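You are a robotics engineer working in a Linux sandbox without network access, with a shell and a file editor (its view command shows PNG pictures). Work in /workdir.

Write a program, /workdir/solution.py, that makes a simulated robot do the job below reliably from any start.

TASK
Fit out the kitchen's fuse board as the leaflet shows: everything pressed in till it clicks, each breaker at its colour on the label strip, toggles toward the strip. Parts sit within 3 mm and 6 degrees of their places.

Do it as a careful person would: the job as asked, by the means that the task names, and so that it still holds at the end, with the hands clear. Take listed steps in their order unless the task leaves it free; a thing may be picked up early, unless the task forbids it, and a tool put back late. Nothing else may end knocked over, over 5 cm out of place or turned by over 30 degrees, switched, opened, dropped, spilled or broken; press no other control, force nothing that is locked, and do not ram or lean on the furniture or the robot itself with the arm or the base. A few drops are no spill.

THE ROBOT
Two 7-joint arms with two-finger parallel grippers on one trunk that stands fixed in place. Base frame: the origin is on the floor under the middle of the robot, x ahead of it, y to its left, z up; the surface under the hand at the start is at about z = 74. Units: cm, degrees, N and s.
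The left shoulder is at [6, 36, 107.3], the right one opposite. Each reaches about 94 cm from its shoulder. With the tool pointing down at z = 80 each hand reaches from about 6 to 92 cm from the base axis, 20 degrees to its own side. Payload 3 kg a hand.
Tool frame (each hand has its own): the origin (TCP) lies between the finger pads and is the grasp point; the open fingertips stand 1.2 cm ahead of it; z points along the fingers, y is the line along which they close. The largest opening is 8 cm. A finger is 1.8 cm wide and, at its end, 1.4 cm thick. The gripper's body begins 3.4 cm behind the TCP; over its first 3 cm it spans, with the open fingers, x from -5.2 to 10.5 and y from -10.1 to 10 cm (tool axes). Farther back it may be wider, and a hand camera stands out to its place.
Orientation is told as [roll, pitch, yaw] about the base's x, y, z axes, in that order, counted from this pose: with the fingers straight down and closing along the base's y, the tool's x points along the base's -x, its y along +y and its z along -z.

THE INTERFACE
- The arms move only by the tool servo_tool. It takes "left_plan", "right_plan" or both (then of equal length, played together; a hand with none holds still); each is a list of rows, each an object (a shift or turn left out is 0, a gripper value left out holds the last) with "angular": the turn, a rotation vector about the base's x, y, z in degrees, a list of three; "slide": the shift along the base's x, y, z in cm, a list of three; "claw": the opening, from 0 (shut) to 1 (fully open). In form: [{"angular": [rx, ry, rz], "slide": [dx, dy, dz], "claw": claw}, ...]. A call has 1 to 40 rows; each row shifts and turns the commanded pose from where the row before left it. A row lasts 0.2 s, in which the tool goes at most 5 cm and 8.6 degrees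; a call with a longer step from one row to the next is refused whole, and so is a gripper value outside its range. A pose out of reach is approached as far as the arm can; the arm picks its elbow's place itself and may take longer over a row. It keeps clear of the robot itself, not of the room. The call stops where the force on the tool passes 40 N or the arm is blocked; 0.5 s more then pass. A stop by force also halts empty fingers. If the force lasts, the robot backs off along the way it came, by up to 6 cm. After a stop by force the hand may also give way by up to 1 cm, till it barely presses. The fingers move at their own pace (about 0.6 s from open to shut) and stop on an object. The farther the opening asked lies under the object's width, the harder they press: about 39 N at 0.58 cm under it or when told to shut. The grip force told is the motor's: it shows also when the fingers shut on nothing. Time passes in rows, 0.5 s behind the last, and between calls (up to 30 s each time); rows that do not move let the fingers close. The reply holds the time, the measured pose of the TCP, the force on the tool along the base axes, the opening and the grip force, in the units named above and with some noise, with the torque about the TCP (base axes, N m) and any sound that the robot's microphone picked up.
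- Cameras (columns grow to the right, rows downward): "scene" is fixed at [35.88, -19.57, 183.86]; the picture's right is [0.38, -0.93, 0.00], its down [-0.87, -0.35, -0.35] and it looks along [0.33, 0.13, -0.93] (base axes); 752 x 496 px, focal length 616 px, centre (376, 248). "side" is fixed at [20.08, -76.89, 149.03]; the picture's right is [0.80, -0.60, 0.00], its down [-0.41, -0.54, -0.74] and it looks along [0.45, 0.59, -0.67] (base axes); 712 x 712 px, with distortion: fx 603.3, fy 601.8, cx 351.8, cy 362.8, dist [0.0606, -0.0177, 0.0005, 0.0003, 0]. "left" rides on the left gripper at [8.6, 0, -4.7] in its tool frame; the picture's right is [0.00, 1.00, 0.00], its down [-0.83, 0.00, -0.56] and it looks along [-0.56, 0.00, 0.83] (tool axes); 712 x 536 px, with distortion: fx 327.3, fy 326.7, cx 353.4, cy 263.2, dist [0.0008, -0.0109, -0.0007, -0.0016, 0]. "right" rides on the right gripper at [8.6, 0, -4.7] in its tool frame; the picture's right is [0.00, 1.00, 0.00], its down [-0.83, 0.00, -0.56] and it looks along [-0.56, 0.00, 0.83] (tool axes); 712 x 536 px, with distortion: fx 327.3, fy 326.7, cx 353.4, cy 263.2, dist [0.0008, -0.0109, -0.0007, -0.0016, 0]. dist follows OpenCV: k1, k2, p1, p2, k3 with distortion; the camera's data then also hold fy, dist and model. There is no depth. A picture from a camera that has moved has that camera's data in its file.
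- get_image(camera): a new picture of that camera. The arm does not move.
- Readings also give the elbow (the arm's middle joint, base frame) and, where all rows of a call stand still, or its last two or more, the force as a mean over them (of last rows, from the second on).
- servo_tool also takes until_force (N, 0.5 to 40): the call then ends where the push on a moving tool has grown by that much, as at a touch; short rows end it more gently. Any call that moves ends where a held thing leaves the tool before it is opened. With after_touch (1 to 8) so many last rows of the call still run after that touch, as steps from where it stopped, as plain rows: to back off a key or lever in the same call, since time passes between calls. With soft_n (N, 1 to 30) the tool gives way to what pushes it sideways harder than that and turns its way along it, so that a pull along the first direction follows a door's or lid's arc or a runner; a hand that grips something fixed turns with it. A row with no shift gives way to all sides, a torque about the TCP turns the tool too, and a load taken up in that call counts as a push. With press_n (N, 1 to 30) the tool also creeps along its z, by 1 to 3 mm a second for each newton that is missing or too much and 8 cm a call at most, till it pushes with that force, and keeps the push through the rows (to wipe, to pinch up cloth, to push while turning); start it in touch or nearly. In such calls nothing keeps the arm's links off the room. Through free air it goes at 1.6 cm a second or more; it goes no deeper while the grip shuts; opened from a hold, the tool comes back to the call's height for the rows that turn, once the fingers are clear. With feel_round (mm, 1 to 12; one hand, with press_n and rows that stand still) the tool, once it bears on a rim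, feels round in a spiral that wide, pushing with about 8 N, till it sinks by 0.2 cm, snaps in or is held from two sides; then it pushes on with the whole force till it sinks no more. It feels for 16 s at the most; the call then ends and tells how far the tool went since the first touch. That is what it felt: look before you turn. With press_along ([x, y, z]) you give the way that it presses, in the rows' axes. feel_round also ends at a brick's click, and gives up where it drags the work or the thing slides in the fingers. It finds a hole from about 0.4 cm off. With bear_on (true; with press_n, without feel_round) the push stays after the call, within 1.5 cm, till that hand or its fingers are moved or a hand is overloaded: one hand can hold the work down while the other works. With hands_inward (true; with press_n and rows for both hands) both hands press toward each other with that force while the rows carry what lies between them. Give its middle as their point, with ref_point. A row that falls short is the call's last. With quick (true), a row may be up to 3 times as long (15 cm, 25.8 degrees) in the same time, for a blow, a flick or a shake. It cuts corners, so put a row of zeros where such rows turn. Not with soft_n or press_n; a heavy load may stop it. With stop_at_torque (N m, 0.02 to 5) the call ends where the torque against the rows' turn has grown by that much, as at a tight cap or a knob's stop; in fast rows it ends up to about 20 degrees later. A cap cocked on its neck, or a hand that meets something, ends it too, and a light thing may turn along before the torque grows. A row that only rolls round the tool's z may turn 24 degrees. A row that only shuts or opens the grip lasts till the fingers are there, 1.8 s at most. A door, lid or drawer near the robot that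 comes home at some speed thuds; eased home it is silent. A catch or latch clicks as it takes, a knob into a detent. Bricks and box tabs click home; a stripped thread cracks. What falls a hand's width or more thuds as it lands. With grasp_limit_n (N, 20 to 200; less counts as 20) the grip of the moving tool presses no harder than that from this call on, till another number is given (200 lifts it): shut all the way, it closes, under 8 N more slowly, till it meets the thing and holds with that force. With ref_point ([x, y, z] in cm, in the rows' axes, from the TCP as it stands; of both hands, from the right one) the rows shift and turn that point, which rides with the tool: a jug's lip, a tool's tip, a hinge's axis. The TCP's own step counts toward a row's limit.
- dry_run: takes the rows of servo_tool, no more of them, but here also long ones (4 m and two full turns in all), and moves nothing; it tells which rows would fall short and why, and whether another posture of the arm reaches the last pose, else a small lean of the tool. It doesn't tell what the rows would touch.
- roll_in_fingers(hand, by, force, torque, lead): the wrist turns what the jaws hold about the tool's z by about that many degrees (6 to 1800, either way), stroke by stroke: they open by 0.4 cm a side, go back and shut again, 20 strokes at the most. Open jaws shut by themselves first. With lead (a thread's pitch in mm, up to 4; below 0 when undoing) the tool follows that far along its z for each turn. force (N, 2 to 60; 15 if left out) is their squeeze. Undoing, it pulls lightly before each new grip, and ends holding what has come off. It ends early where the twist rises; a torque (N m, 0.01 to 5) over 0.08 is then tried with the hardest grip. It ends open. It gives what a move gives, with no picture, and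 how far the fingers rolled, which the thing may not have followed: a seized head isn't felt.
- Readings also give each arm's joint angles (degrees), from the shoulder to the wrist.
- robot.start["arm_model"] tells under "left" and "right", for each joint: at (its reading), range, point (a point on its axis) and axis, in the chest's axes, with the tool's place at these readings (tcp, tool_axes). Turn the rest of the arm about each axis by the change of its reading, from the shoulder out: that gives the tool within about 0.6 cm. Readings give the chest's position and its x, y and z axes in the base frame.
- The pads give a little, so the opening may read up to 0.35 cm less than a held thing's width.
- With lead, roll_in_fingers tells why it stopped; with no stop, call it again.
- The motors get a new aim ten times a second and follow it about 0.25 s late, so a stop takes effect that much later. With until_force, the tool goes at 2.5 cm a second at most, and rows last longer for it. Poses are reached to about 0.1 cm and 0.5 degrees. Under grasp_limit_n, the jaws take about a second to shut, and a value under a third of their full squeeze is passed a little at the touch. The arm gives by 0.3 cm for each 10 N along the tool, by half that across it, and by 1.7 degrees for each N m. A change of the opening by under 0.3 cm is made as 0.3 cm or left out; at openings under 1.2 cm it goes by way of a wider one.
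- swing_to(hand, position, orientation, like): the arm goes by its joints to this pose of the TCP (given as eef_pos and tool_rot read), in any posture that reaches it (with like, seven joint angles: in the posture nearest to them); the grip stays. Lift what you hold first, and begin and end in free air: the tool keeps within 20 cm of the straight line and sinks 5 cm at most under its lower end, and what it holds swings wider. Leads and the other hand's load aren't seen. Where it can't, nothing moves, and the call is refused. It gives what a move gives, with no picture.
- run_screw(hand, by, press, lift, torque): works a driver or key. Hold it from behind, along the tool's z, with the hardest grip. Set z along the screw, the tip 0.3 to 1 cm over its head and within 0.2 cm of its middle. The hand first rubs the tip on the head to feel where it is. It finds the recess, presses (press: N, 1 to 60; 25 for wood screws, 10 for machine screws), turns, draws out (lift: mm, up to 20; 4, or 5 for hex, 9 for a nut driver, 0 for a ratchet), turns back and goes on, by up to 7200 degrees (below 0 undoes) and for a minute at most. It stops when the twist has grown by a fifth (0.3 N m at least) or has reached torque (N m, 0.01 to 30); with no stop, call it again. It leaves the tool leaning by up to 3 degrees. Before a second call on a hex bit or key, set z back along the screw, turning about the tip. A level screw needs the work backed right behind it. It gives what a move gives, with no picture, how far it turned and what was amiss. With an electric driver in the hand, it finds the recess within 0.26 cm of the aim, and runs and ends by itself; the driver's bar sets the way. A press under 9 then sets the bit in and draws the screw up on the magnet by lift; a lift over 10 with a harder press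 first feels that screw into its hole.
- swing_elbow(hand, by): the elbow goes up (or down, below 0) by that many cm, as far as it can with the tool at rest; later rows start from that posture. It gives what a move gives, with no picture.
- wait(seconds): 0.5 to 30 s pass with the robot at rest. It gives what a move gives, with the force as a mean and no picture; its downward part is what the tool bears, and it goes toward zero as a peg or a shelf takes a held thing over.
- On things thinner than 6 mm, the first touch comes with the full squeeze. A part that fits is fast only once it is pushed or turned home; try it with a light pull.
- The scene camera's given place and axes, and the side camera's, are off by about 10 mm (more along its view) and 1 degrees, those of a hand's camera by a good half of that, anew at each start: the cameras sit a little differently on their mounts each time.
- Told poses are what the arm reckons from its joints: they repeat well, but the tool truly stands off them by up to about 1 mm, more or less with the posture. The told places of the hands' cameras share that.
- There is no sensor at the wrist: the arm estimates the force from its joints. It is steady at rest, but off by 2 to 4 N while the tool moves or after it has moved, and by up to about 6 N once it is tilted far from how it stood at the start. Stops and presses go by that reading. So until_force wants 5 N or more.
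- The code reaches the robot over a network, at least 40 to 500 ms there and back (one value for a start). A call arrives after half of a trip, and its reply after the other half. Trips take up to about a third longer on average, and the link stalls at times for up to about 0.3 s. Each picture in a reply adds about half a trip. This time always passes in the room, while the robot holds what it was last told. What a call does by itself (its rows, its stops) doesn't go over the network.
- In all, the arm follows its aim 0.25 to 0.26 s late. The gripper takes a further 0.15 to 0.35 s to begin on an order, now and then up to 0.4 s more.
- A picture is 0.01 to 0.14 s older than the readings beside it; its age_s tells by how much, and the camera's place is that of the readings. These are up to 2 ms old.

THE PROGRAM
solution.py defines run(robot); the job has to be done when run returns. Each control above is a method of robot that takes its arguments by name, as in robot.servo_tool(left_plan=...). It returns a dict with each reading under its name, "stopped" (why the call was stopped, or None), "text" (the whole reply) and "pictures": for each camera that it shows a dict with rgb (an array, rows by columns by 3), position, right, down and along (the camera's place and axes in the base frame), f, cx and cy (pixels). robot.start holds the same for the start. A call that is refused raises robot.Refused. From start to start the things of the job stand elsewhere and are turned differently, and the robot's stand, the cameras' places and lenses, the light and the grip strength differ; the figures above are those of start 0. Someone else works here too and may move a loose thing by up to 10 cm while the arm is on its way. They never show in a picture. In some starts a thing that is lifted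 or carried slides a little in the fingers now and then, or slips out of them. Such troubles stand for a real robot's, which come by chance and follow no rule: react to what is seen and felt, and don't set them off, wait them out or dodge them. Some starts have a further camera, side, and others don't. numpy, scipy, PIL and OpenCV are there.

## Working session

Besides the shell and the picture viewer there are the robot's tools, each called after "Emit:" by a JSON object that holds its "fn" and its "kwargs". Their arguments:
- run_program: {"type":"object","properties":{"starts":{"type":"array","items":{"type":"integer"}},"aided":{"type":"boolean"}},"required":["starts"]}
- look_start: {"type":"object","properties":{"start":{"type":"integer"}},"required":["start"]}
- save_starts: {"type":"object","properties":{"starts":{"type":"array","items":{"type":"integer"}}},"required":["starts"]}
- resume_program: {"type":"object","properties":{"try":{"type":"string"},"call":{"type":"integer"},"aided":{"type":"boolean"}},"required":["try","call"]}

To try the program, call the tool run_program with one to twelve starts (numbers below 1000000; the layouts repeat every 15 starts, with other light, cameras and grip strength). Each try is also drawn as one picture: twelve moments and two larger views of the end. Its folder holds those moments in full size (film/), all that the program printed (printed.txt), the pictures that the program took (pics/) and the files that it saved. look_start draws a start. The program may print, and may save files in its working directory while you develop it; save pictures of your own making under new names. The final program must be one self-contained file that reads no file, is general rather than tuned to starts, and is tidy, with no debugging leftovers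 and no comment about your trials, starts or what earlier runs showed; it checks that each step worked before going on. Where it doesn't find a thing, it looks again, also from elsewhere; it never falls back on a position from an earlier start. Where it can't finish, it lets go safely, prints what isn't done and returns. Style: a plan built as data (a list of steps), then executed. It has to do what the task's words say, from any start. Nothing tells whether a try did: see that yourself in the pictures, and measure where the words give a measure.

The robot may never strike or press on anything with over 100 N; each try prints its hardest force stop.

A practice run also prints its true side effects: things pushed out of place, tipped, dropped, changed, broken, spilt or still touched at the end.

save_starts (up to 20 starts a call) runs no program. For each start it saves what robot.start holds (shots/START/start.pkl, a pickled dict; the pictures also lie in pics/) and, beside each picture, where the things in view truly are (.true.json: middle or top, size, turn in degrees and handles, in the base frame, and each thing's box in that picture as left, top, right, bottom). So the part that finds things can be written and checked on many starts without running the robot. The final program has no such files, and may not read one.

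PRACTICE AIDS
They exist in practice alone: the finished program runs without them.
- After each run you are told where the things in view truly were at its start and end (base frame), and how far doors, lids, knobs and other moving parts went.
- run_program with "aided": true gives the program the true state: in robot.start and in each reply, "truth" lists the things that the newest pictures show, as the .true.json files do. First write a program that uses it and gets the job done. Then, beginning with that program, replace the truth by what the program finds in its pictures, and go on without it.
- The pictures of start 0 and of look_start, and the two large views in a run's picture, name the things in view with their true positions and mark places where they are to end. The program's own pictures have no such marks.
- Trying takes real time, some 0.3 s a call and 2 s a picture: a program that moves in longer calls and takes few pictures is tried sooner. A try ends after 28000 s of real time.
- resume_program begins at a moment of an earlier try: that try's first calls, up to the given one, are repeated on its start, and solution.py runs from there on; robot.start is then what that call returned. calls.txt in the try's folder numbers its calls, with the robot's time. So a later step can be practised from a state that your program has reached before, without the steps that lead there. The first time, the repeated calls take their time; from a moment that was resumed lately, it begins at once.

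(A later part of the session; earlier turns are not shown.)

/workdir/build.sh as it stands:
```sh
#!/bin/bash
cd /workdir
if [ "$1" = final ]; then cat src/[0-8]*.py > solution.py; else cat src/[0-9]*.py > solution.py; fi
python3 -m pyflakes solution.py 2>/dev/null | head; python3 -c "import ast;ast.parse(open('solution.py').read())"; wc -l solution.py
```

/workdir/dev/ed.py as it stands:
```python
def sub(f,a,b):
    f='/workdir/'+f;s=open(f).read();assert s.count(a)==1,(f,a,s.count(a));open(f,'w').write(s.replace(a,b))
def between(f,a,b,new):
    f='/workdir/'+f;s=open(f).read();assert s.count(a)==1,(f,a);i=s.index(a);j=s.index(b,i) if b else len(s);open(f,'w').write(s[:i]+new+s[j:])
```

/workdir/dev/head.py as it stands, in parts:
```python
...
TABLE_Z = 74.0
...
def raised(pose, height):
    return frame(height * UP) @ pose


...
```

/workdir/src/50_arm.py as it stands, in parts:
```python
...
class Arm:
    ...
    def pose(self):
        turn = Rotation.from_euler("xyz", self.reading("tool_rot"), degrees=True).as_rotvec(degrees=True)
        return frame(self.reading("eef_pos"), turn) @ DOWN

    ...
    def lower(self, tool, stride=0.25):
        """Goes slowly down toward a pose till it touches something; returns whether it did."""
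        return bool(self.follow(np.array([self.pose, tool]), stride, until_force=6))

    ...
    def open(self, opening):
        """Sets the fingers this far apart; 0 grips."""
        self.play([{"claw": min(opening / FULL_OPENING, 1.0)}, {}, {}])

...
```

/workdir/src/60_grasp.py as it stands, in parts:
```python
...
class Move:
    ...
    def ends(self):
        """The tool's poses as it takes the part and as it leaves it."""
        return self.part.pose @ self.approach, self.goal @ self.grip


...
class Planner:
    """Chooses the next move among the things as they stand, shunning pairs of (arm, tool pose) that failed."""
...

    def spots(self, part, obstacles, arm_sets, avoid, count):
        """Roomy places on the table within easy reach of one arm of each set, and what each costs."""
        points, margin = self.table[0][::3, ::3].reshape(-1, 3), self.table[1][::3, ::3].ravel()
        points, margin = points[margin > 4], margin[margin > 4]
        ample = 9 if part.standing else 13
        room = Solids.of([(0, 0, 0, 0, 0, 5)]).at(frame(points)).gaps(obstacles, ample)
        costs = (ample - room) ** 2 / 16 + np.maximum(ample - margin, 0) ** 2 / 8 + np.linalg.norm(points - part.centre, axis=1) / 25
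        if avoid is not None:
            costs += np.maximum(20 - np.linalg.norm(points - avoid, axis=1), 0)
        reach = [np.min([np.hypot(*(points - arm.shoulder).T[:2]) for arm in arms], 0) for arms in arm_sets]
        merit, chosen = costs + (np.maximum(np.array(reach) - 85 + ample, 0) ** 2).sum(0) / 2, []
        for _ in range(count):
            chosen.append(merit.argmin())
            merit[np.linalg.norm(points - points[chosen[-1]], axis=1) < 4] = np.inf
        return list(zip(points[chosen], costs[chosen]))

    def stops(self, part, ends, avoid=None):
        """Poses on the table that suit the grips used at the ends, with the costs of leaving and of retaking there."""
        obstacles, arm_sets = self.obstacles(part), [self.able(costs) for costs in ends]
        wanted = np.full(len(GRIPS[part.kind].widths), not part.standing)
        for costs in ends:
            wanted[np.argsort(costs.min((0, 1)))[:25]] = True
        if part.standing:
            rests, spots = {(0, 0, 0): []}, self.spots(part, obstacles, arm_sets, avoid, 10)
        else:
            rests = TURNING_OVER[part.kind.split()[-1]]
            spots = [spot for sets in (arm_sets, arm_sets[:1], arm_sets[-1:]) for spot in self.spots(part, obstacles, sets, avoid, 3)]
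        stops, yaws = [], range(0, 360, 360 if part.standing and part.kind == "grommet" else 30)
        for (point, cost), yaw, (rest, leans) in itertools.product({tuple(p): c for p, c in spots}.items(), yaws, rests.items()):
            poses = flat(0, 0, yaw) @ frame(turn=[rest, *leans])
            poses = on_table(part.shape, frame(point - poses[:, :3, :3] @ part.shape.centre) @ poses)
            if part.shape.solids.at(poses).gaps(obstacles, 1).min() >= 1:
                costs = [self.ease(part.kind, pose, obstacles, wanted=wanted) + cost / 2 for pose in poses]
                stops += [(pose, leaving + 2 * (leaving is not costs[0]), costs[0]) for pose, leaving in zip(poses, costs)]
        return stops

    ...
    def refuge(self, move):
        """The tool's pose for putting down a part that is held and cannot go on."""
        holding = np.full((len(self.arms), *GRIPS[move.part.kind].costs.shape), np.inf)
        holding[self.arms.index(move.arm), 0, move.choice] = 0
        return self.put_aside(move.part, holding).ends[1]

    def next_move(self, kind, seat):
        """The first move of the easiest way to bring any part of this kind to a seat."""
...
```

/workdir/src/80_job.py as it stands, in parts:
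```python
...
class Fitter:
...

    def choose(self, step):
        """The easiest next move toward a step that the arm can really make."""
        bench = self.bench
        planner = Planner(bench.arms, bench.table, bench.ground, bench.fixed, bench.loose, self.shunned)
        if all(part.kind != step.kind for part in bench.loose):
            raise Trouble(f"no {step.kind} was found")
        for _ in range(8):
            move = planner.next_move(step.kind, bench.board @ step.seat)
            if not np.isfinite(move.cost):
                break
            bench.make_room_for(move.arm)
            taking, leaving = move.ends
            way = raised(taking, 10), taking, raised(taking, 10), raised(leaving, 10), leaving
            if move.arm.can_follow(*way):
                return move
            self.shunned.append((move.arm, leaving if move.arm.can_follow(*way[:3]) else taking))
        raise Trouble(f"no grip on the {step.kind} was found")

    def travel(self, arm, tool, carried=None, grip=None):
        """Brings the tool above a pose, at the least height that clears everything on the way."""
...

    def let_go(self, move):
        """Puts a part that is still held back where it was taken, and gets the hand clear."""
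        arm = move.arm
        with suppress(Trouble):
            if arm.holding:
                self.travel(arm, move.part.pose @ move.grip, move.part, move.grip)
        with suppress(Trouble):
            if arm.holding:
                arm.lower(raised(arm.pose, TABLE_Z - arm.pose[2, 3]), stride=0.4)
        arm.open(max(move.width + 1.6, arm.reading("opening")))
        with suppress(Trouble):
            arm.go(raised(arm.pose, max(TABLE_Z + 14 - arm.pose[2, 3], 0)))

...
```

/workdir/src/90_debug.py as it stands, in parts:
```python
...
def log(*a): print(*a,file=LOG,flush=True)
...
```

```bash
cd /workdir && cat src/70_bench.py src/90_debug.py; cat dev/lib.py; cat dev/t_drop.py dev/t_plan.py
```

```text
# ------------------------------------------------- what stands where, as seen

# Where each hand looks from: its aim's distance to its own side of the board, heading inward, height and tilt.
TOUR = ((33, -90, 32, 0), (33, 0, 32, 0), (33, 90, 32, 0), (4, 70, 26, 0), (0, 0, 26, 0), (0, -90, 26, 0), (0, -170, 26, 20))
CAMERA_IN_TOOL = np.array([8.6, 0, -4.7])
GAZE_IN_TOOL = np.array([-0.44, 0, 0.9])
# How a held part may have moved: across the pads, downward and swung about them. The slightest come first.
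SLIDES = sorted(itertools.product((0, -0.7, 0.7), (0, -0.4, 0.4, 0.8, 1.2, 1.6), (0, -12, 12)),
                key=lambda slide: np.linalg.norm(np.divide(slide, (0.5, 1, 8))))


class Bench:
    """The board, the leaflet and the parts, kept up to date from the cameras."""

    def __init__(self, robot):
        self.robot, self.rng = robot, np.random.default_rng(0)
        self.arms = [Arm(robot, side) for side in ("right", "left")]
        self.board, self.table, self.leaflet = None, None, NOTHING
        self.mounts, self.palettes = {}, {}
        self.loose, self.fitted = [], []

    @property
    def ground(self):
        return TABLE + BOARD.solids[:1].at(self.board)

    @property
    def fixed(self):
        return BOARD.solids[1:].at(self.board) + self.leaflet + solids_of(self.fitted)

    def things(self, *without):
        return self.fixed + solids_of(part for part in self.loose if part not in without)

    def make_room_for(self, arm):
        for other in self.arms:
            if other is not arm:
                other.retire()

    def look(self, arm):
        picture = self.robot.get_image(camera=arm.side)["pictures"][arm.side]
        view = View(arm.side, picture, hand_at(arm.pose, arm.reading("opening") + 0.6)[:6].grown(0.2))
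        view.correct(self.mounts.get(arm.side, np.zeros(6)))
        return view

    def look_from(self, arm, target, heading, height, tilt=0):
        """Takes a picture with the camera aimed at a point of the table from this height."""
        tool = tool_at((0, 0, 0), heading) @ frame(turn=(0, tilt, 0))
        gaze = tool[:3, :3] @ GAZE_IN_TOOL
        tool[:3, 3] = (*target[:2], TABLE_Z + 1) + gaze * height / gaze[2] - tool[:3, :3] @ CAMERA_IN_TOOL
        tool = arm.drawn_in(tool, 70)
        self.make_room_for(arm)
        if arm.follow(arm.path(arm.pose, raised(arm.pose, max(tool[2, 3] - arm.pose[2, 3], 0)), tool)):
            raise Trouble("the hand met something on its way")
        arm.raise_elbow()
        return self.look(arm)

    def tour(self, turn=0):
        """Pictures of the board and of both its sides, from all round."""
        views = []
        for arm in self.arms:
            arm.open(FULL_OPENING)
            views += [self.look_from(arm, apply(self.board, (0, arm.outward * aside, 0)),
                                     arm.outward * (heading + turn), height, tilt) for aside, heading, height, tilt in TOUR]
        return views

    def overviews(self):
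        """Pictures that may show the whole board: from the fixed cameras, then from each hand."""
        self.make_room_for(None)
        for camera in ("scene", "side"):
            if camera in self.robot.start["pictures"]:
                yield View(camera, self.robot.get_image(camera=camera)["pictures"][camera])
        for arm in self.arms:
            yield self.look_from(arm, (arm.shoulder[0] + 68, 12 * arm.outward), 0, 45)

    def place_board(self, views):
        """Places the board and calibrates the hands' cameras on it; returns whether both saw it well."""
        sightings = {}
        for within in (4.8, 0):
            for view in sorted(views, key=lambda view: np.linalg.norm(view.eye - self.board[:3, 3])):
                seen = sight_board(view, self.board, min(within, 1.2) if view.camera in self.mounts else within)
                if seen is not None:
                    sightings[view] = seen
                    self.board, self.mounts = calibrate(sightings)
                    for other in views:
                        other.correct(self.mounts.get(other.camera, np.zeros(6)))
        return all(sum(view.camera == arm.side for view in sightings) >= 3 for arm in self.arms)

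    def find_board(self):
        """Seeks the board from afar and then looks at it from all round. Returns the pictures taken."""
        for overview in self.overviews():
            self.board, self.mounts = match_board(overview), {}
            if self.board is not None:
                views = self.tour()
                if self.place_board(views):
                    return views
        raise Trouble("the board was not found")

    def evidence(self, views, parts=()):
        """The pictures, with the fixed things and these loose parts accounted for."""
        evidence = [Evidence(view, self.palettes[view.camera]) for view in views]
        for seen in evidence:
            seen.explain(BOARD.solids.at(self.board), BOARD.materials)
            seen.explain(BOARD_MARKINGS.at(self.board) + self.leaflet)
            for part in (*self.fitted, *parts):
                seen.explain(part.solids, part.shape.materials)
        return evidence

    def learn_room(self, views):
        """Finds the colours, the leaflet and the table in the first pictures. Returns the labels of the strip."""
        self.palettes = {arm.side: learn_palette([view for view in views if view.camera == arm.side], self.board)
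                         for arm in self.arms}
        self.leaflet = find_leaflet(self.evidence(views), self.board, self.rng).grown(0.25)
        evidence = self.evidence(views)
        self.table = find_table(evidence, self.board)
        return read_strip(evidence, self.board)

    def find_parts(self, views, kinds):
        """Confirms the known loose parts and seeks the rest, the most colourful first. Returns the kinds not found."""
        evidence, known, self.loose = self.evidence(views), self.loose, []
        missing = sorted(kinds, key=lambda kind: kind.split()[0] in ("black", "white", "grommet"))

        def accept(part, enough):
            if part.quality > enough and part.kind in missing:
                missing.remove(part.kind)
                self.loose.append(part)
                for seen in evidence:
                    seen.explain(part.solids, part.shape.materials)

        for part in known:
            if part.standing:
                blockers = (self.fixed + solids_of(other for other in known if other is not part)).grown(0.1)
                accept(settle(part, best_views(evidence, part.centre), blockers, (0.3, 0.3, 0, 0, 0, 5)), 0.35)
        for standing, enough in ((True, 0.35), (False, 0.12)):
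            for kind in list(missing):
                found = [find_part(kind, evidence, self.table, self.things().grown(0.1), self.rng, upright)
                         for upright in {True, standing}]
                accept(max(found, key=lambda part: part.quality + 0.1 * part.standing), enough)
        return missing

    def survey(self, kinds, views=()):
        """Finds the loose parts, looking again from other sides for any that is missing."""
        views = list(views or self.tour())
        if self.find_parts(views, kinds):
            self.find_parts(views + self.tour(turn=-30), kinds)

    def check_place(self, arm, part):
        """Refines where a part is by a look from just above it; returns whether it was seen there."""
        view, blockers = self.look(arm), self.things(part)
        spread = (0.4, 0.4, 0, 0, 0, 4) if part.standing else (0.25, 0.25, 0.25, 3, 3, 3)
        for shift in sorted(itertools.product((0, -0.7, 0.7), (0, -0.7, 0.7), [0]), key=np.linalg.norm):
            pose, share = refine(part.shape, frame(shift) @ part.pose, [view], blockers, spread, (0.5, 0.35, 0.25, 0.15, 0.15))
            if share > 0.7:
                part.pose = pose
                if part.has_toggle and toggle_lead(part, [view], blockers) < -0.15:
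                    part.pose = pose @ HALF_TURN
                return True
        return False

    def check_hold(self, arm, view, part, grip):
        """The grip on a held part as the picture shows it; the part may have slid or swung in the fingers."""
        tool, fits = arm.pose, []
        for shift, drop, swing in SLIDES:
            start = nudged(np.linalg.inv(grip), (*((shift, 0, 0) - drop * tool[2, :3] * (1, 0, 1)), 0, swing, 0), np.zeros(3))
            values, share = fit_outline(part.shape, [view], lambda v: tool @ nudged(start, v, np.zeros(3)),
                                        (0.25, 0.05, 0.25, 0.7, 3, 0.7), (0.35, 0.25, 0.15, 0.1, 0.1))
            held = nudged(start, values, np.zeros(3))
            change = np.linalg.norm((held @ grip)[:3, 3]) + np.linalg.norm(turn_between(np.eye(4), held @ grip)) / 12
            fits.append((share - 0.04 * change, held))
            if fits[-1][0] > 0.86:
                break
        merit, held = max(fits, key=lambda fit: fit[0])
        if merit < 0.5:
            raise Trouble(f"the {part.kind} is not held as it was taken")
        return np.linalg.inv(held)

    def check_seat(self, view, seat, blockers):
        """The seat as this picture shows the board around it."""
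        values, _ = fit_outline(BOARD, [view], lambda v: nudged(self.board, v, seat[:3, 3]),
                                (0.1, 0.1, 0.04, 0.1, 0.1, 0.15), (0.3, 0.2, 0.15, 0.1), blockers)
        return nudged(seat, values)

# ---- development logging only (not part of the final program)
import pickle, time, traceback
LOG=open('log.txt','w');REC=[];NPIC=[0];CALL=[0]
np.set_printoptions(precision=2,suppress=True,linewidth=250)
def log(*a): print(*a,file=LOG,flush=True)
def P6(T): return '%s/%s'%(T[:3,3].round(2),np.degrees(Rotation.from_matrix(T[:3,:3]).as_rotvec()).round(1))
def wrap(cls,name,after,before=None):
    f=getattr(cls,name)
    def g(*a,**k):
        t=time.time();b=before(*a,**k) if before else None
        try: r=f(*a,**k)
        except Trouble as e:
            log('  !%s: %s'%(name,e));raise
        after(r,b,time.time()-t,*a,**k);return r
    setattr(cls,name,g)
class Spy:
    def __init__(s,robot): s.r=robot;s.start=robot.start;s.Refused=robot.Refused;s.pics=[]
    def servo_tool(s,**k):
        CALL[0]+=1;o=s.r.servo_tool(**k);h='left' if 'left_plan' in k else 'right'
        ex=[l for l in o['text'].split('\n') if not l.startswith(('t:','left_','right_','chest','left j','right j','truth'))]
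        log('    c%d %s n%d %s'%(CALL[0],h[0],len(k[h+'_plan']),''.join('%s=%s '%(a[:5],b) for a,b in k.items() if a in('until_force','press_n','feel_round'))),o[h+'_eef_pos'],o[h+'_tool_rot'],'F',o[h+'_ft_force'],'op',o[h+'_opening'],o[h+'_finger_force'],'t',o['t'],[e[:90] for e in ex] or '')
        return o
    def dry_run(s,**k):
        CALL[0]+=1;o=s.r.dry_run(**k)
        if 'fall short' in o['text']: log('    dry',o['text'][:260])
        return o
    def get_image(s,camera):
        CALL[0]+=1;o=s.r.get_image(camera=camera);s.truth=o.get('truth');return o
    def __getattr__(s,n): return getattr(s.r,n)
def slim(v): return dict(call=v.call,camera=v.camera,pic=v.pic,own=vars(v.own),pose=v.pose,truth=v.truth)
_vi=View.__init__
def vi(s,camera,picture,own=NOTHING):
    _vi(s,camera,picture,own);s.call=CALL[0];s.pic={k:x for k,x in picture.items() if k!='rgb'};s.truth=getattr(SPY[0],'truth',None)
View.__init__=vi
def state(b): return dict(board=b.board,leaflet=vars(b.leaflet),table=b.table if not any(r[0]=='survey' for r in REC) else None,pal=b.palettes,loose=[(p.kind,p.pose.copy()) for p in b.loose],fitted=[(p.kind,p.pose) for p in b.fitted])
LAST=[None];SPY=[None]
wrap(Bench,'look',lambda r,b,t,*a:LAST.__setitem__(0,r))
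wrap(Bench,'find_board',lambda r,b,t,s:log('board',P6(s.board),s.mounts,'t%.0f'%t))
def fp(r,b,t,s,views,kinds):
    REC.append(('survey',[slim(v) for v in views],kinds,state(s)))
    log('parts t%.0f missing'%t,r,' '.join('%s(%.1f,%.1f,%.0f q%.2f%s)'%(p.kind.split()[0][:3]+p.kind[-3],*p.centre[:2],yaw_of(p.pose),p.quality,'' if p.standing else ' z%.1f up%s'%(p.centre[2],p.pose[2,:3].round(2))) for p in s.loose))
wrap(Bench,'find_parts',fp)
def ch(m,b,t,s,step):
    f=lambda T:'tilt%.0f head%.0f st%.1f'%(np.linalg.norm(m.arm.bearing(T)[0]),m.arm.bearing(T)[1],m.arm.stretch(T))
    log('MOVE c%d for %s %s: %s %s %s w%.1f/%.1f %s -> %s %s cost %.1f t%.1f'%(CALL[0],step.kind,step.place,m.arm.side,m.part.kind,m.part.centre,m.width,m.opening,f(m.part.pose@m.approach),'SEAT' if m.seats else m.goal[:2,3],f(m.goal@m.grip),m.cost,t))
wrap(Fitter,'choose',ch)
_cp=Bench.check_place
def cp(s,arm,part):
    p0=part.pose.copy();st=state(s)
    r=_cp(s,arm,part)
    REC.append(('place',slim(LAST[0]),part.kind,p0,part.pose.copy(),st));log('  place',P6(np.linalg.inv(p0)@part.pose),'share %.2f'%SH[-1],r);return r
Bench.check_place=cp
SH=[0];_fo=fit_outline
def fit_outline(*a,**k):
    r=_fo(*a,**k);SH.append(r[1]);del SH[:-60];return r
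def hb(s,arm,view,part,grip): SH.clear();REC.append(['hold',slim(view),part.kind,arm.pose,grip,None,state(s)])
def ha(r,b,t,s,arm,view,part,grip):
    REC[-1][5]=r;log('  hold',P6(grip@np.linalg.inv(r)),'share %.2f of %d'%(max(SH),len(SH)))
wrap(Bench,'check_hold',ha,hb)
def cs(r,b,t,s,view,seat,bl): REC.append(('seat',view.call,seat,r));log('  seat',(r-seat)[:3,3],turn_between(seat,r),'share %.2f'%SH[-1])
wrap(Bench,'check_seat',cs)
CUR=[None]
wrap(Fitter,'press_home',lambda *a:None,lambda s,m:CUR.__setitem__(0,m))
wrap(Fitter,'take',lambda *a:None);wrap(Fitter,'reach',lambda *a:None);wrap(Fitter,'set_down',lambda *a:None)
def off(a): 
    m=CUR[0];T=a.pose@np.linalg.inv(m.grip);return P6(np.linalg.inv(m.goal)@T)
wrap(Arm,'press',lambda r,b,t,a,*x,**k:log('  PRESS',CUR[0].part.kind,'touch',b,'end',off(a),'click',r),lambda a,*x,**k:off(a))
wrap(Arm,'feel',lambda r,b,t,a,*x,**k:log('  FEEL',CUR[0].part.kind,'touch',b,'end',off(a)),lambda a,*x,**k:off(a))
_run=run
def run(robot):
    SPY[0]=Spy(robot);t=time.time()
    try: _run(SPY[0])
    except Exception: log(traceback.format_exc());print(traceback.format_exc()[-600:])
    finally: pickle.dump(REC,open('rec.pk','wb'));print('real %.0f s, %d calls'%(time.time()-t,CALL[0]))
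import glob,pickle,time,json,sys,os
for f in sorted(glob.glob('/workdir/src/[1-8]*.py')): exec(compile(open(f).read(),f,'exec'))
def toolpose(o,h):
    T=frame(o[h+'_eef_pos']);T[:3,:3]=Rotation.from_euler('xyz',o[h+'_tool_rot'],degrees=True).as_matrix()@np.diag([-1.,1,-1]);return T
def lv(f,cam):
    d=pickle.load(open(f,'rb'))
    own=NOTHING if cam=='scene' else hand_at(toolpose(d['o'],cam),d['o'][cam+'_opening'])[:6].grown(0.2)
    v=View(cam,d['pic'],own);v.o=d['o'];v.name=os.path.basename(f)[:-4];return v
def rundir(s): return sorted(glob.glob('/workdir/runs/01[01]_start%d'%s))[-1]
def survey(s):
    r=rundir(s)
    return lv(r+'/s0.pkl','scene'),[lv(r+'/r%d.pkl'%i,'right') for i in range(7)],[lv(r+'/l%d.pkl'%i,'left') for i in range(7)]
def draw(v,things,blockers=NOTHING,sc=1,col=(0,255,0)):
    im=cv2.resize(np.ascontiguousarray(v.rgb[:,:,::-1]),None,fx=sc,fy=sc,interpolation=cv2.INTER_CUBIC)
    for shape,pose in things:
        P=apply(pose,shape.outline[:,0]);k=((shape.outline[:,2]@pose[:3,:3].T)*(v.eye-P)).sum(1)>=0
        k&=v.sees(P,blockers+shape.core.at(pose))
        for q in v.project(P[k]): cv2.circle(im,tuple(int(round(a)) for a in ((q+.5)*sc-.5)),0 if sc<2 else 1,col,-1)
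    return im if v.camera=='scene' else np.ascontiguousarray(im[::-1,::-1])
def sheet(ims,cols,out='/workdir/v/a.png'):
    H=max(i.shape[0] for i in ims);W=max(i.shape[1] for i in ims)
    ims=[cv2.copyMakeBorder(i,0,H-i.shape[0],0,W-i.shape[1],0) for i in ims]
    while len(ims)%cols: ims.append(ims[0]*0)
    cv2.imwrite(out,np.vstack([np.hstack(ims[k:k+cols]) for k in range(0,len(ims),cols)]))
np.set_printoptions(precision=3,suppress=True,linewidth=200)
NAMES={'cable grommet':'grommet','green earth bar':'green bar','blue neutral bar':'blue bar','red main switch':'red module','black trip switch':'black module','white blank':'white module'}
def kind_of(n): return NAMES.get(n) or (n.split()[0]+' module' if n.endswith('breaker') else None)
def truth(s):
    T=json.load(open('/workdir/shots/%d/pics/000_scene.true.json'%(s%15)))['things']
    A=[t for v in pickle.load(open(rundir(s)+'/truth.pk','rb')).values() if v for t in v]+T
    out=[]
    for t in A:
        k=kind_of(t['name'])
        if k and not any(np.hypot(*(p[:2,3]-t['centre'][:2]))<.5 for _,p in out): out.append((k,flat(*t['centre'][:2],t['yaw']+90)))
    return out
def calsurvey(s):
    S,R,L=survey(s);B,err=pickle.load(open('/workdir/dev/cal.pk','rb'))[s]
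    for v in R+L: v.correct(err[v.camera])
    return S,R,L,B
def load_run(r):
    r=glob.glob('/workdir/runs/%s*'%r)[0];return r,pickle.load(open(r+'/rec.pk','rb'))
def rv(r,d):
    fs=sorted((f for f in glob.glob(r+'/pics/*.png') if '/000_' not in f),key=lambda f:int(os.path.basename(f).split('_')[0]))
    cs=[int(l.split()[0]) for l in open(r+'/calls.txt') if 'get_image' in l];f=fs[cs.index(d['call'])]
    v=View(d['camera'],dict(d['pic'],rgb=cv2.imread(f)[:,:,::-1].copy()),Solids(**d['own']));v.pose=d['pose']@frame(np.array((0,-.56,.83))*.06*(os.path.basename(r)<'016'));v.call=d['call'];v.own.mid=v.own.mid+(os.path.basename(r)<'016')*.3*v.own.axes[:,:,1]*FINGER_SIDES[:len(v.own),None];v.truth=d['truth'];return v
def crop(v,things,pt,half=110,sc=3,cols=((0,255,0),(0,0,255),(255,0,255)),blockers=NOTHING,txt=''):
    u,w=v.project(pt).round().astype(int);x0,y0=max(0,min(u-half,712-2*half)),max(0,min(w-half,536-2*half))
    im=cv2.resize(np.ascontiguousarray(v.rgb[y0:y0+2*half,x0:x0+2*half,::-1]),None,fx=sc,fy=sc,interpolation=cv2.INTER_CUBIC)
    im=(255*(im/255.)**.7).astype(np.uint8)
    for (shape,pose),col in zip(things,cols):
        P=apply(pose,shape.outline[:,0]);k=((shape.outline[:,2]@pose[:3,:3].T)*(v.eye-P)).sum(1)>=0
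        k&=v.sees(P,blockers+shape.core.at(pose))
        for q in v.project(P[k]): cv2.circle(im,tuple(int(round(a)) for a in ((q-(x0,y0)+.5)*sc-.5)),1,col,-1)
    im=np.ascontiguousarray(im[::-1,::-1]);cv2.putText(im,'%d %s'%(getattr(v,'call',0),txt),(4,18),0,.6,(0,255,255),2);return im
def tour_of(run,n=14):
    r=glob.glob('/workdir/runs/%s*'%run)[0]
    fs=sorted((f for f in glob.glob(r+'/pics/*.png') if '/000_' not in f and ('left' in f or 'right' in f)),key=lambda f:int(os.path.basename(f).split('_')[0]))[:n]
    out=[]
    for f in fs:
        j=json.load(open(f[:-3]+'json'));j['rgb']=cv2.imread(f)[:,:,::-1].copy()
        v=View('left' if 'left' in f else 'right',j)
        cam=frame(CAMERA_IN_TOOL);cam[:3,:3]=Rotation.from_matrix(np.array([(0,1,0),(-.83,0,-.56),(-.56,0,.83)]).T).as_matrix()
        v.own=hand_at(v.told@np.linalg.inv(cam),8.6)[:6].grown(.2);out.append(v)
    return out
NOMAIN=1
NOX=1
exec(open('/workdir/dev/t_x.py').read())
for seed in eval(sys.argv[1]):
    rng=np.random.default_rng(seed);s=int(rng.integers(30,45));B=C[s][0];S=steps();n=int(rng.choice([0,1,2,3,4,5,3,4,5]+list(range(6,19,2))))
    parts=[Part(k,p@HALF_TURN if abs(yaw_of(p))>90 else p) for k,p in F[s][0]];fitted=[]
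    for k,seat in S[:n+1]:
        p=min((p for p in parts if p.kind==k),key=lambda p:np.linalg.norm(p.centre-B[:3,3]))
        if len(fitted)<n: parts.remove(p);p.pose=B@seat;fitted.append(p)
    pl=planner(s,parts,fitted);o=p.centre.copy();g=(B@seat)[:3,3]
    turns={'grommet':[(0,180,0),(0,180,0),(0,90,0),(0,53,0),(0,0,0)],'bar':[(0,90,0),(0,-90,0),(0,90,0),(0,180,0)],'module':[(90,0,0),(-90,0,0),(90,0,0),(0,90,0),(0,180,0)]}[k.split()[-1]]
    t_=turns[rng.integers(len(turns))]
    for _ in range(500):
        c=o+(g-o)*rng.uniform(0,1.1)+rng.normal(size=3)*3;T=on_table(p.shape,(flat(*c[:2],rng.uniform(0,360))@frame(turn=t_))[None])[0]
        l=apply(np.linalg.inv(B),apply(T,p.shape.centre));tray=abs(l[0])<11 and abs(l[1])<17
        if tray: T=raised(T,FLOOR)
        if p.shape.solids.at(T).gaps(pl.obstacles(p)+pl.ground[1:],1).min()>-.01: break
    p.pose=T;out=[];t=time.time();parts[:]=[q for q in parts if q is p or q.kind!=k]
    if len(sys.argv)>2:
        print(seed,t_,l[:2].round());why(pl,p,2);tk=pl.taking(p,*parts);se=1.5*pl.ease(k,B@seat,pl.obstacles(p))+GRIPS[k].pressing;st=pl.stops(p,[tk,se]);D={}
        print('free taking',tk.min((1,2)),'real',pl.taking(p).min((1,2)))
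        for pose,lv,rt in st:
            key=(tuple(apply(pose,p.shape.centre)[:2].round()),round(np.degrees(np.arccos(min(1,pose[2,2])))))
            D[key]=np.minimum(D.get(key,np.inf),np.r_[(lv.min(1)+tk.min(1)).min(1),lv.min((1,2))])
        for key in sorted(D):
            if key[1] in (15,90): print('  ',np.array(key[0]),key[1],D[key].round())
        continue
    r=solve_step(s,parts,fitted,k,B@seat,out,-1)
    print(seed,s,k,t_,'tray'*int(tray),l[:2].round(),'moves',r,'t%.0f'%(time.time()-t),flush=True)
    if r>4: print('\n'.join(out[:4]))
exec(open('/workdir/dev/lib.py').read())
F=pickle.load(open('/workdir/dev/found.pk','rb'));C=pickle.load(open('/workdir/dev/cal.pk','rb'))
st=load_run('016_start44')[1][0][3];F[44]=(st['loose'],{**st['leaflet'],'half':st['leaflet']['half']-.5},st['table']);C[44]=(st['board'],)
class Rb: start=pickle.load(open('/workdir/shots/0/start.pkl','rb'))
arms=[Arm(Rb,'right'),Arm(Rb,'left')]
ORDER='red black purple blue orange green white black purple purple orange green white'.split()
def steps():
    o=[('grommet',frame((HOLE_X,y,.8))) for y in (10,0,-10)]+[(c+' bar',frame((RIB_X,y,FLOOR))) for c,y in (('green',10),('blue',0),('blue',-10))]
    y=14.4
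    for c in ORDER:
        w=MODULE_UNITS[c]*PITCH;o.append((c+' module',frame((RAIL_X,y-w/2,1.75))));y-=w
    return o
def desc(m,k):
    T0,T1=m.ends
    tl=lambda T:'%d/%d/%.1f'%(round(np.linalg.norm(m.arm.bearing(T)[0])),m.arm.bearing(T)[1],m.arm.stretch(T))
    return '  %s: %s %s(%.0f,%.0f) w%.1f/%.1f o%.1f %s -> %s %s c%.1f'%(k,m.arm.side[0],m.part.kind*(m.part.kind!=k),*m.part.pose[:2,3],m.width,m.opening,np.hypot(*m.grip[:2,3]),tl(T0),'seat' if m.seats else '%s up%.0f'%(m.goal[:2,3].round(),np.degrees(np.arccos(min(1,m.goal[2,2])))),tl(T1),m.cost)
def planner(s,parts,fitted):
    P,leaf,table=F[s];bs=BOARD.solids.at(C[s][0])
    return Planner(arms,table,TABLE+bs[:1],bs[1:]+Solids(**leaf).grown(.25)+solids_of(fitted),parts,[])
def solve_step(s,parts,fitted,k,seat,out,lim):
    for it in range(8):
        m=planner(s,parts,fitted).next_move(k,seat)
        if m.cost>lim or m.part.kind!=k or m.opening>m.width+1.7: out.append(desc(m,k))
        if not np.isfinite(m.cost): parts.remove(m.part);return 99
        m.part.pose=m.goal if m.seats else come_to_rest(m.part.shape,m.goal)
        if m.seats: parts.remove(m.part);fitted.append(m.part);return it+1
    return 98
if __name__=='__main__' and 'NOMAIN' not in globals():
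  for s in map(int,sys.argv[1:]):
    t=time.time();parts=[Part(k,p@HALF_TURN if abs(yaw_of(p))>90 else p) for k,p in F[s][0]];fitted=[];out=[]
    n=sum(solve_step(s,parts,fitted,k,C[s][0]@seat,out,21) for k,seat in steps())
    print(s,'moves',n,'t %.1f'%(time.time()-t));print('\n'.join(out),flush=True)
```

```bash
cd /workdir && cat dev/ed.py dev/t_x.py && python3 - <<'E'
exec(open('dev/ed.py').read())
f='src/60_grasp.py'
sub(f,'''    def spots(self, part, obstacles, arm_sets, avoid, count):
        """Roomy places on the table within easy reach of one arm of each set, and what each costs."""''','''    def spots(self, part, obstacles, arm_sets, avoid, count, ample=9):
        """Roomy places on the table within easy reach of one arm of each set, and what each costs."""''')
sub(f,'''        ample = 9 if part.standing else 13
''','')
sub(f,'''            spots = [spot for sets in (arm_sets, arm_sets[:1], arm_sets[-1:]) for spot in self.spots(part, obstacles, sets, avoid, 3)]
''','''            spots = self.spots(part, obstacles, arm_sets, avoid, 3)
            spots += [spot for arms in arm_sets for spot in self.spots(part, obstacles, [arms], avoid, 3, ample=13)]
''')
E
export OMP_NUM_THREADS=1
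(timeout 560 python3 dev/t_drop.py "[2,20,26,19]" > /tmp/d1.txt 2>&1 &) ; timeout 560 python3 dev/t_plan.py 30 31 32 33 34 35 36 37 38 39 40 41 42 43 44 2>&1 | cut -c1-150 | grep -v '^$' > /tmp/p1.txt; grep moves /tmp/p1.txt; cat /tmp/d1.txt
```

```text
def sub(f,a,b):
    f='/workdir/'+f;s=open(f).read();assert s.count(a)==1,(f,a,s.count(a));open(f,'w').write(s.replace(a,b))
def between(f,a,b,new):
    f='/workdir/'+f;s=open(f).read();assert s.count(a)==1,(f,a);i=s.index(a);j=s.index(b,i) if b else len(s);open(f,'w').write(s[:i]+new+s[j:])
NOMAIN=1
exec(open('/workdir/dev/t_plan.py').read())
def why(pl,p,N=8):
    g=GRIPS[p.kind];T=g.at(p.pose);print(p.kind,p.centre,yaw_of(p.pose))
    for a in arms:
        st=a.stretch(T);tw=a.bearing(T)[2]
        ok=np.isfinite(g.costs)&np.isfinite(a.strain(T))&(abs(T[...,2,1])<.7)
        if not ok.any(): continue
        idx=np.argwhere(ok);h=hand_at(T[ok],g.openings[ok],np.broadcast_to(g.widths,ok.shape)[ok]);h=h.grown(np.tile(0.2*(FINGER_SIDES==0),ok.sum())[:,None]);fa=a.forearm(T[ok])
        G=lambda o:np.c_[h.gaps(o,3).reshape(ok.sum(),-1),fa.gaps(o,3)]
        gr,fx,al=G(pl.ground),G(pl.fixed),G(solids_of(q for q in pl.parts if q is not p))
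        good=np.flatnonzero(gr.min(1)>=.08);print(a.side,ok.sum(),len(good))
        for k in good[np.argsort(-(np.minimum(fx.min(1),.5)+.1*np.minimum(al.min(1),.5))[good])][:N]:
            i,j=idx[k];print('  ',i,'w%.2f tilt %.0f st %.1f twist %.0f'%(g.widths[j],tilt_of(T[i,j]),st[i,j],tw[i,j]),g.tools[0,j,:3,3].round(1),'fixed %.1f (box %d) loose %.1f (box %d)'%(fx[k].min(),fx[k].argmin(),al[k].min(),al[k].argmin()))
if 'NOX' not in globals():
    parts=[Part(k,p) for k,p in F[44][0]];pl=planner(44,parts,[])
    why(pl,[q for q in parts if q.kind=='green bar'][0])
    for q in parts:
        if q.kind=='blue bar': print(q.centre,pl.taking(q).min(),pl.taking(q,*parts).min())
30 moves 26 t 8.3
31 moves 25 t 7.1
32 moves 27 t 11.8
33 moves 26 t 9.1
34 moves 27 t 9.0
35 moves 28 t 10.5
36 moves 26 t 8.6
37 moves 25 t 7.2
38 moves 26 t 10.6
39 moves 27 t 19.4
40 moves 26 t 22.8
41 moves 25 t 8.4
42 moves 25 t 9.0
43 moves 24 t 5.9
44 moves 25 t 7.9
2 42 blue bar (0, 90, 0)  [10. 22.] moves 4 t71
20 43 blue bar (0, -90, 0)  [14. 21.] moves 99 t30
```

```bash
cd /workdir && export OMP_NUM_THREADS=1; sleep 60; cat /tmp/d1.txt; timeout 300 python3 dev/t_drop.py "[20]" w 2>&1 | cut -c1-170 | head -50
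```

```text
2 42 blue bar (0, 90, 0)  [10. 22.] moves 4 t71
20 43 blue bar (0, -90, 0)  [14. 21.] moves 99 t30
  blue bar: r (90,14) w7.0/8.0 o0.0 90/35/120.0 -> seat 0/180/86.6 cinf
26 42 blue bar (0, 90, 0)  [13. 25.] moves 4 t70
19 38 green bar (0, -90, 0) tray [  7. -15.] moves 99 t20
  green bar: r (82,-33) w7.0/8.0 o0.0 90/-78/79.3 -> seat 0/180/86.5 cinf
20 (0, -90, 0) [14. 21.]
blue bar [88.734 13.716 74.69 ] 35.62800329467145
left 131 17
   0 w2.50 tilt 30 st 71.6 twist -6 [1.  0.1 1.2] fixed -0.2 (box 6) loose -1.2 (box 8)
   6 w2.50 tilt 25 st 71.0 twist 129 [1.  0.  1.2] fixed -0.5 (box 6) loose 1.8 (box 9)
free taking [inf inf] real [inf inf]
   [ 65. -29.] 15 [inf inf  5.  8.]
   [ 65. -29.] 90 [inf inf  4. inf]
   [ 68. -62.] 15 [inf inf  4. inf]
   [ 68. -62.] 90 [inf inf  2. inf]
   [ 70. -66.] 15 [inf inf  4. inf]
   [ 70. -66.] 90 [inf inf  2. inf]
   [ 73. -62.] 15 [inf inf  4. inf]
   [ 73. -62.] 90 [inf inf  2. inf]
   [ 74. -57.] 15 [inf inf  3. inf]
   [ 74. -57.] 90 [inf inf  2. inf]
   [74. 49.] 15 [inf inf inf  3.]
   [74. 49.] 90 [inf inf inf  1.]
   [77. 42.] 15 [inf inf inf  3.]
   [77. 42.] 90 [inf inf inf  1.]
   [77. 46.] 15 [inf inf inf  3.]
   [77. 46.] 90 [inf inf inf  1.]
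   [ 79. -56.] 15 [inf inf  3. inf]
   [ 79. -56.] 90 [inf inf  2. inf]
```

```bash
cd /workdir && python3 - <<'E'
exec(open('dev/ed.py').read())
f='src/80_job.py'
sub(f,'''    def choose(self, step):
        """The easiest next move toward a step that the arm can really make."""
        bench = self.bench
        planner = Planner(bench.arms, bench.table, bench.ground, bench.fixed, bench.loose, self.shunned)
        if all''','''    @property
    def planner(self):
        bench = self.bench
        return Planner(bench.arms, bench.table, bench.ground, bench.fixed, bench.loose, self.shunned)

    def choose(self, step):
        """The easiest next move toward a step that the arm can really make."""
        bench = self.bench
        if all''')
sub(f,'move = planner.next_move(','move = self.planner.next_move(')
between(f,'    def let_go(self, move):','        arm.open(max(','''    def let_go(self, move):
        """Puts a part that is still held down on a free place of the table, and gets the hand clear."""
        arm = move.arm
        if arm.holding and np.linalg.norm((arm.pose - move.ends[0])[:3, 3]) > 1:
            with suppress(Trouble):
                self.travel(arm, self.planner.refuge(move), move.part, move.grip)
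            with suppress(Trouble):
                if arm.holding:
                    arm.lower(raised(arm.pose, TABLE_Z - arm.pose[2, 3]), stride=0.4)
''')
f='src/90_debug.py'
sub(f,'''    def __getattr__(s,n): return getattr(s.r,n)''','''    def swing_elbow(s,**k):
        CALL[0]+=1;o=s.r.swing_elbow(**k);log('    c%d elbow'%CALL[0],k['hand'],o[k['hand']+'_joint angles'],o['stopped']);return o
    def swing_to(s,**k):
        CALL[0]+=1;o=s.r.swing_to(**k);log('    c%d swing'%CALL[0],k['hand'],o[k['hand']+'_joint angles'],o['stopped']);return o
    def __getattr__(s,n): return getattr(s.r,n)''')
E
./build.sh
```

```text
1564 solution.py
```

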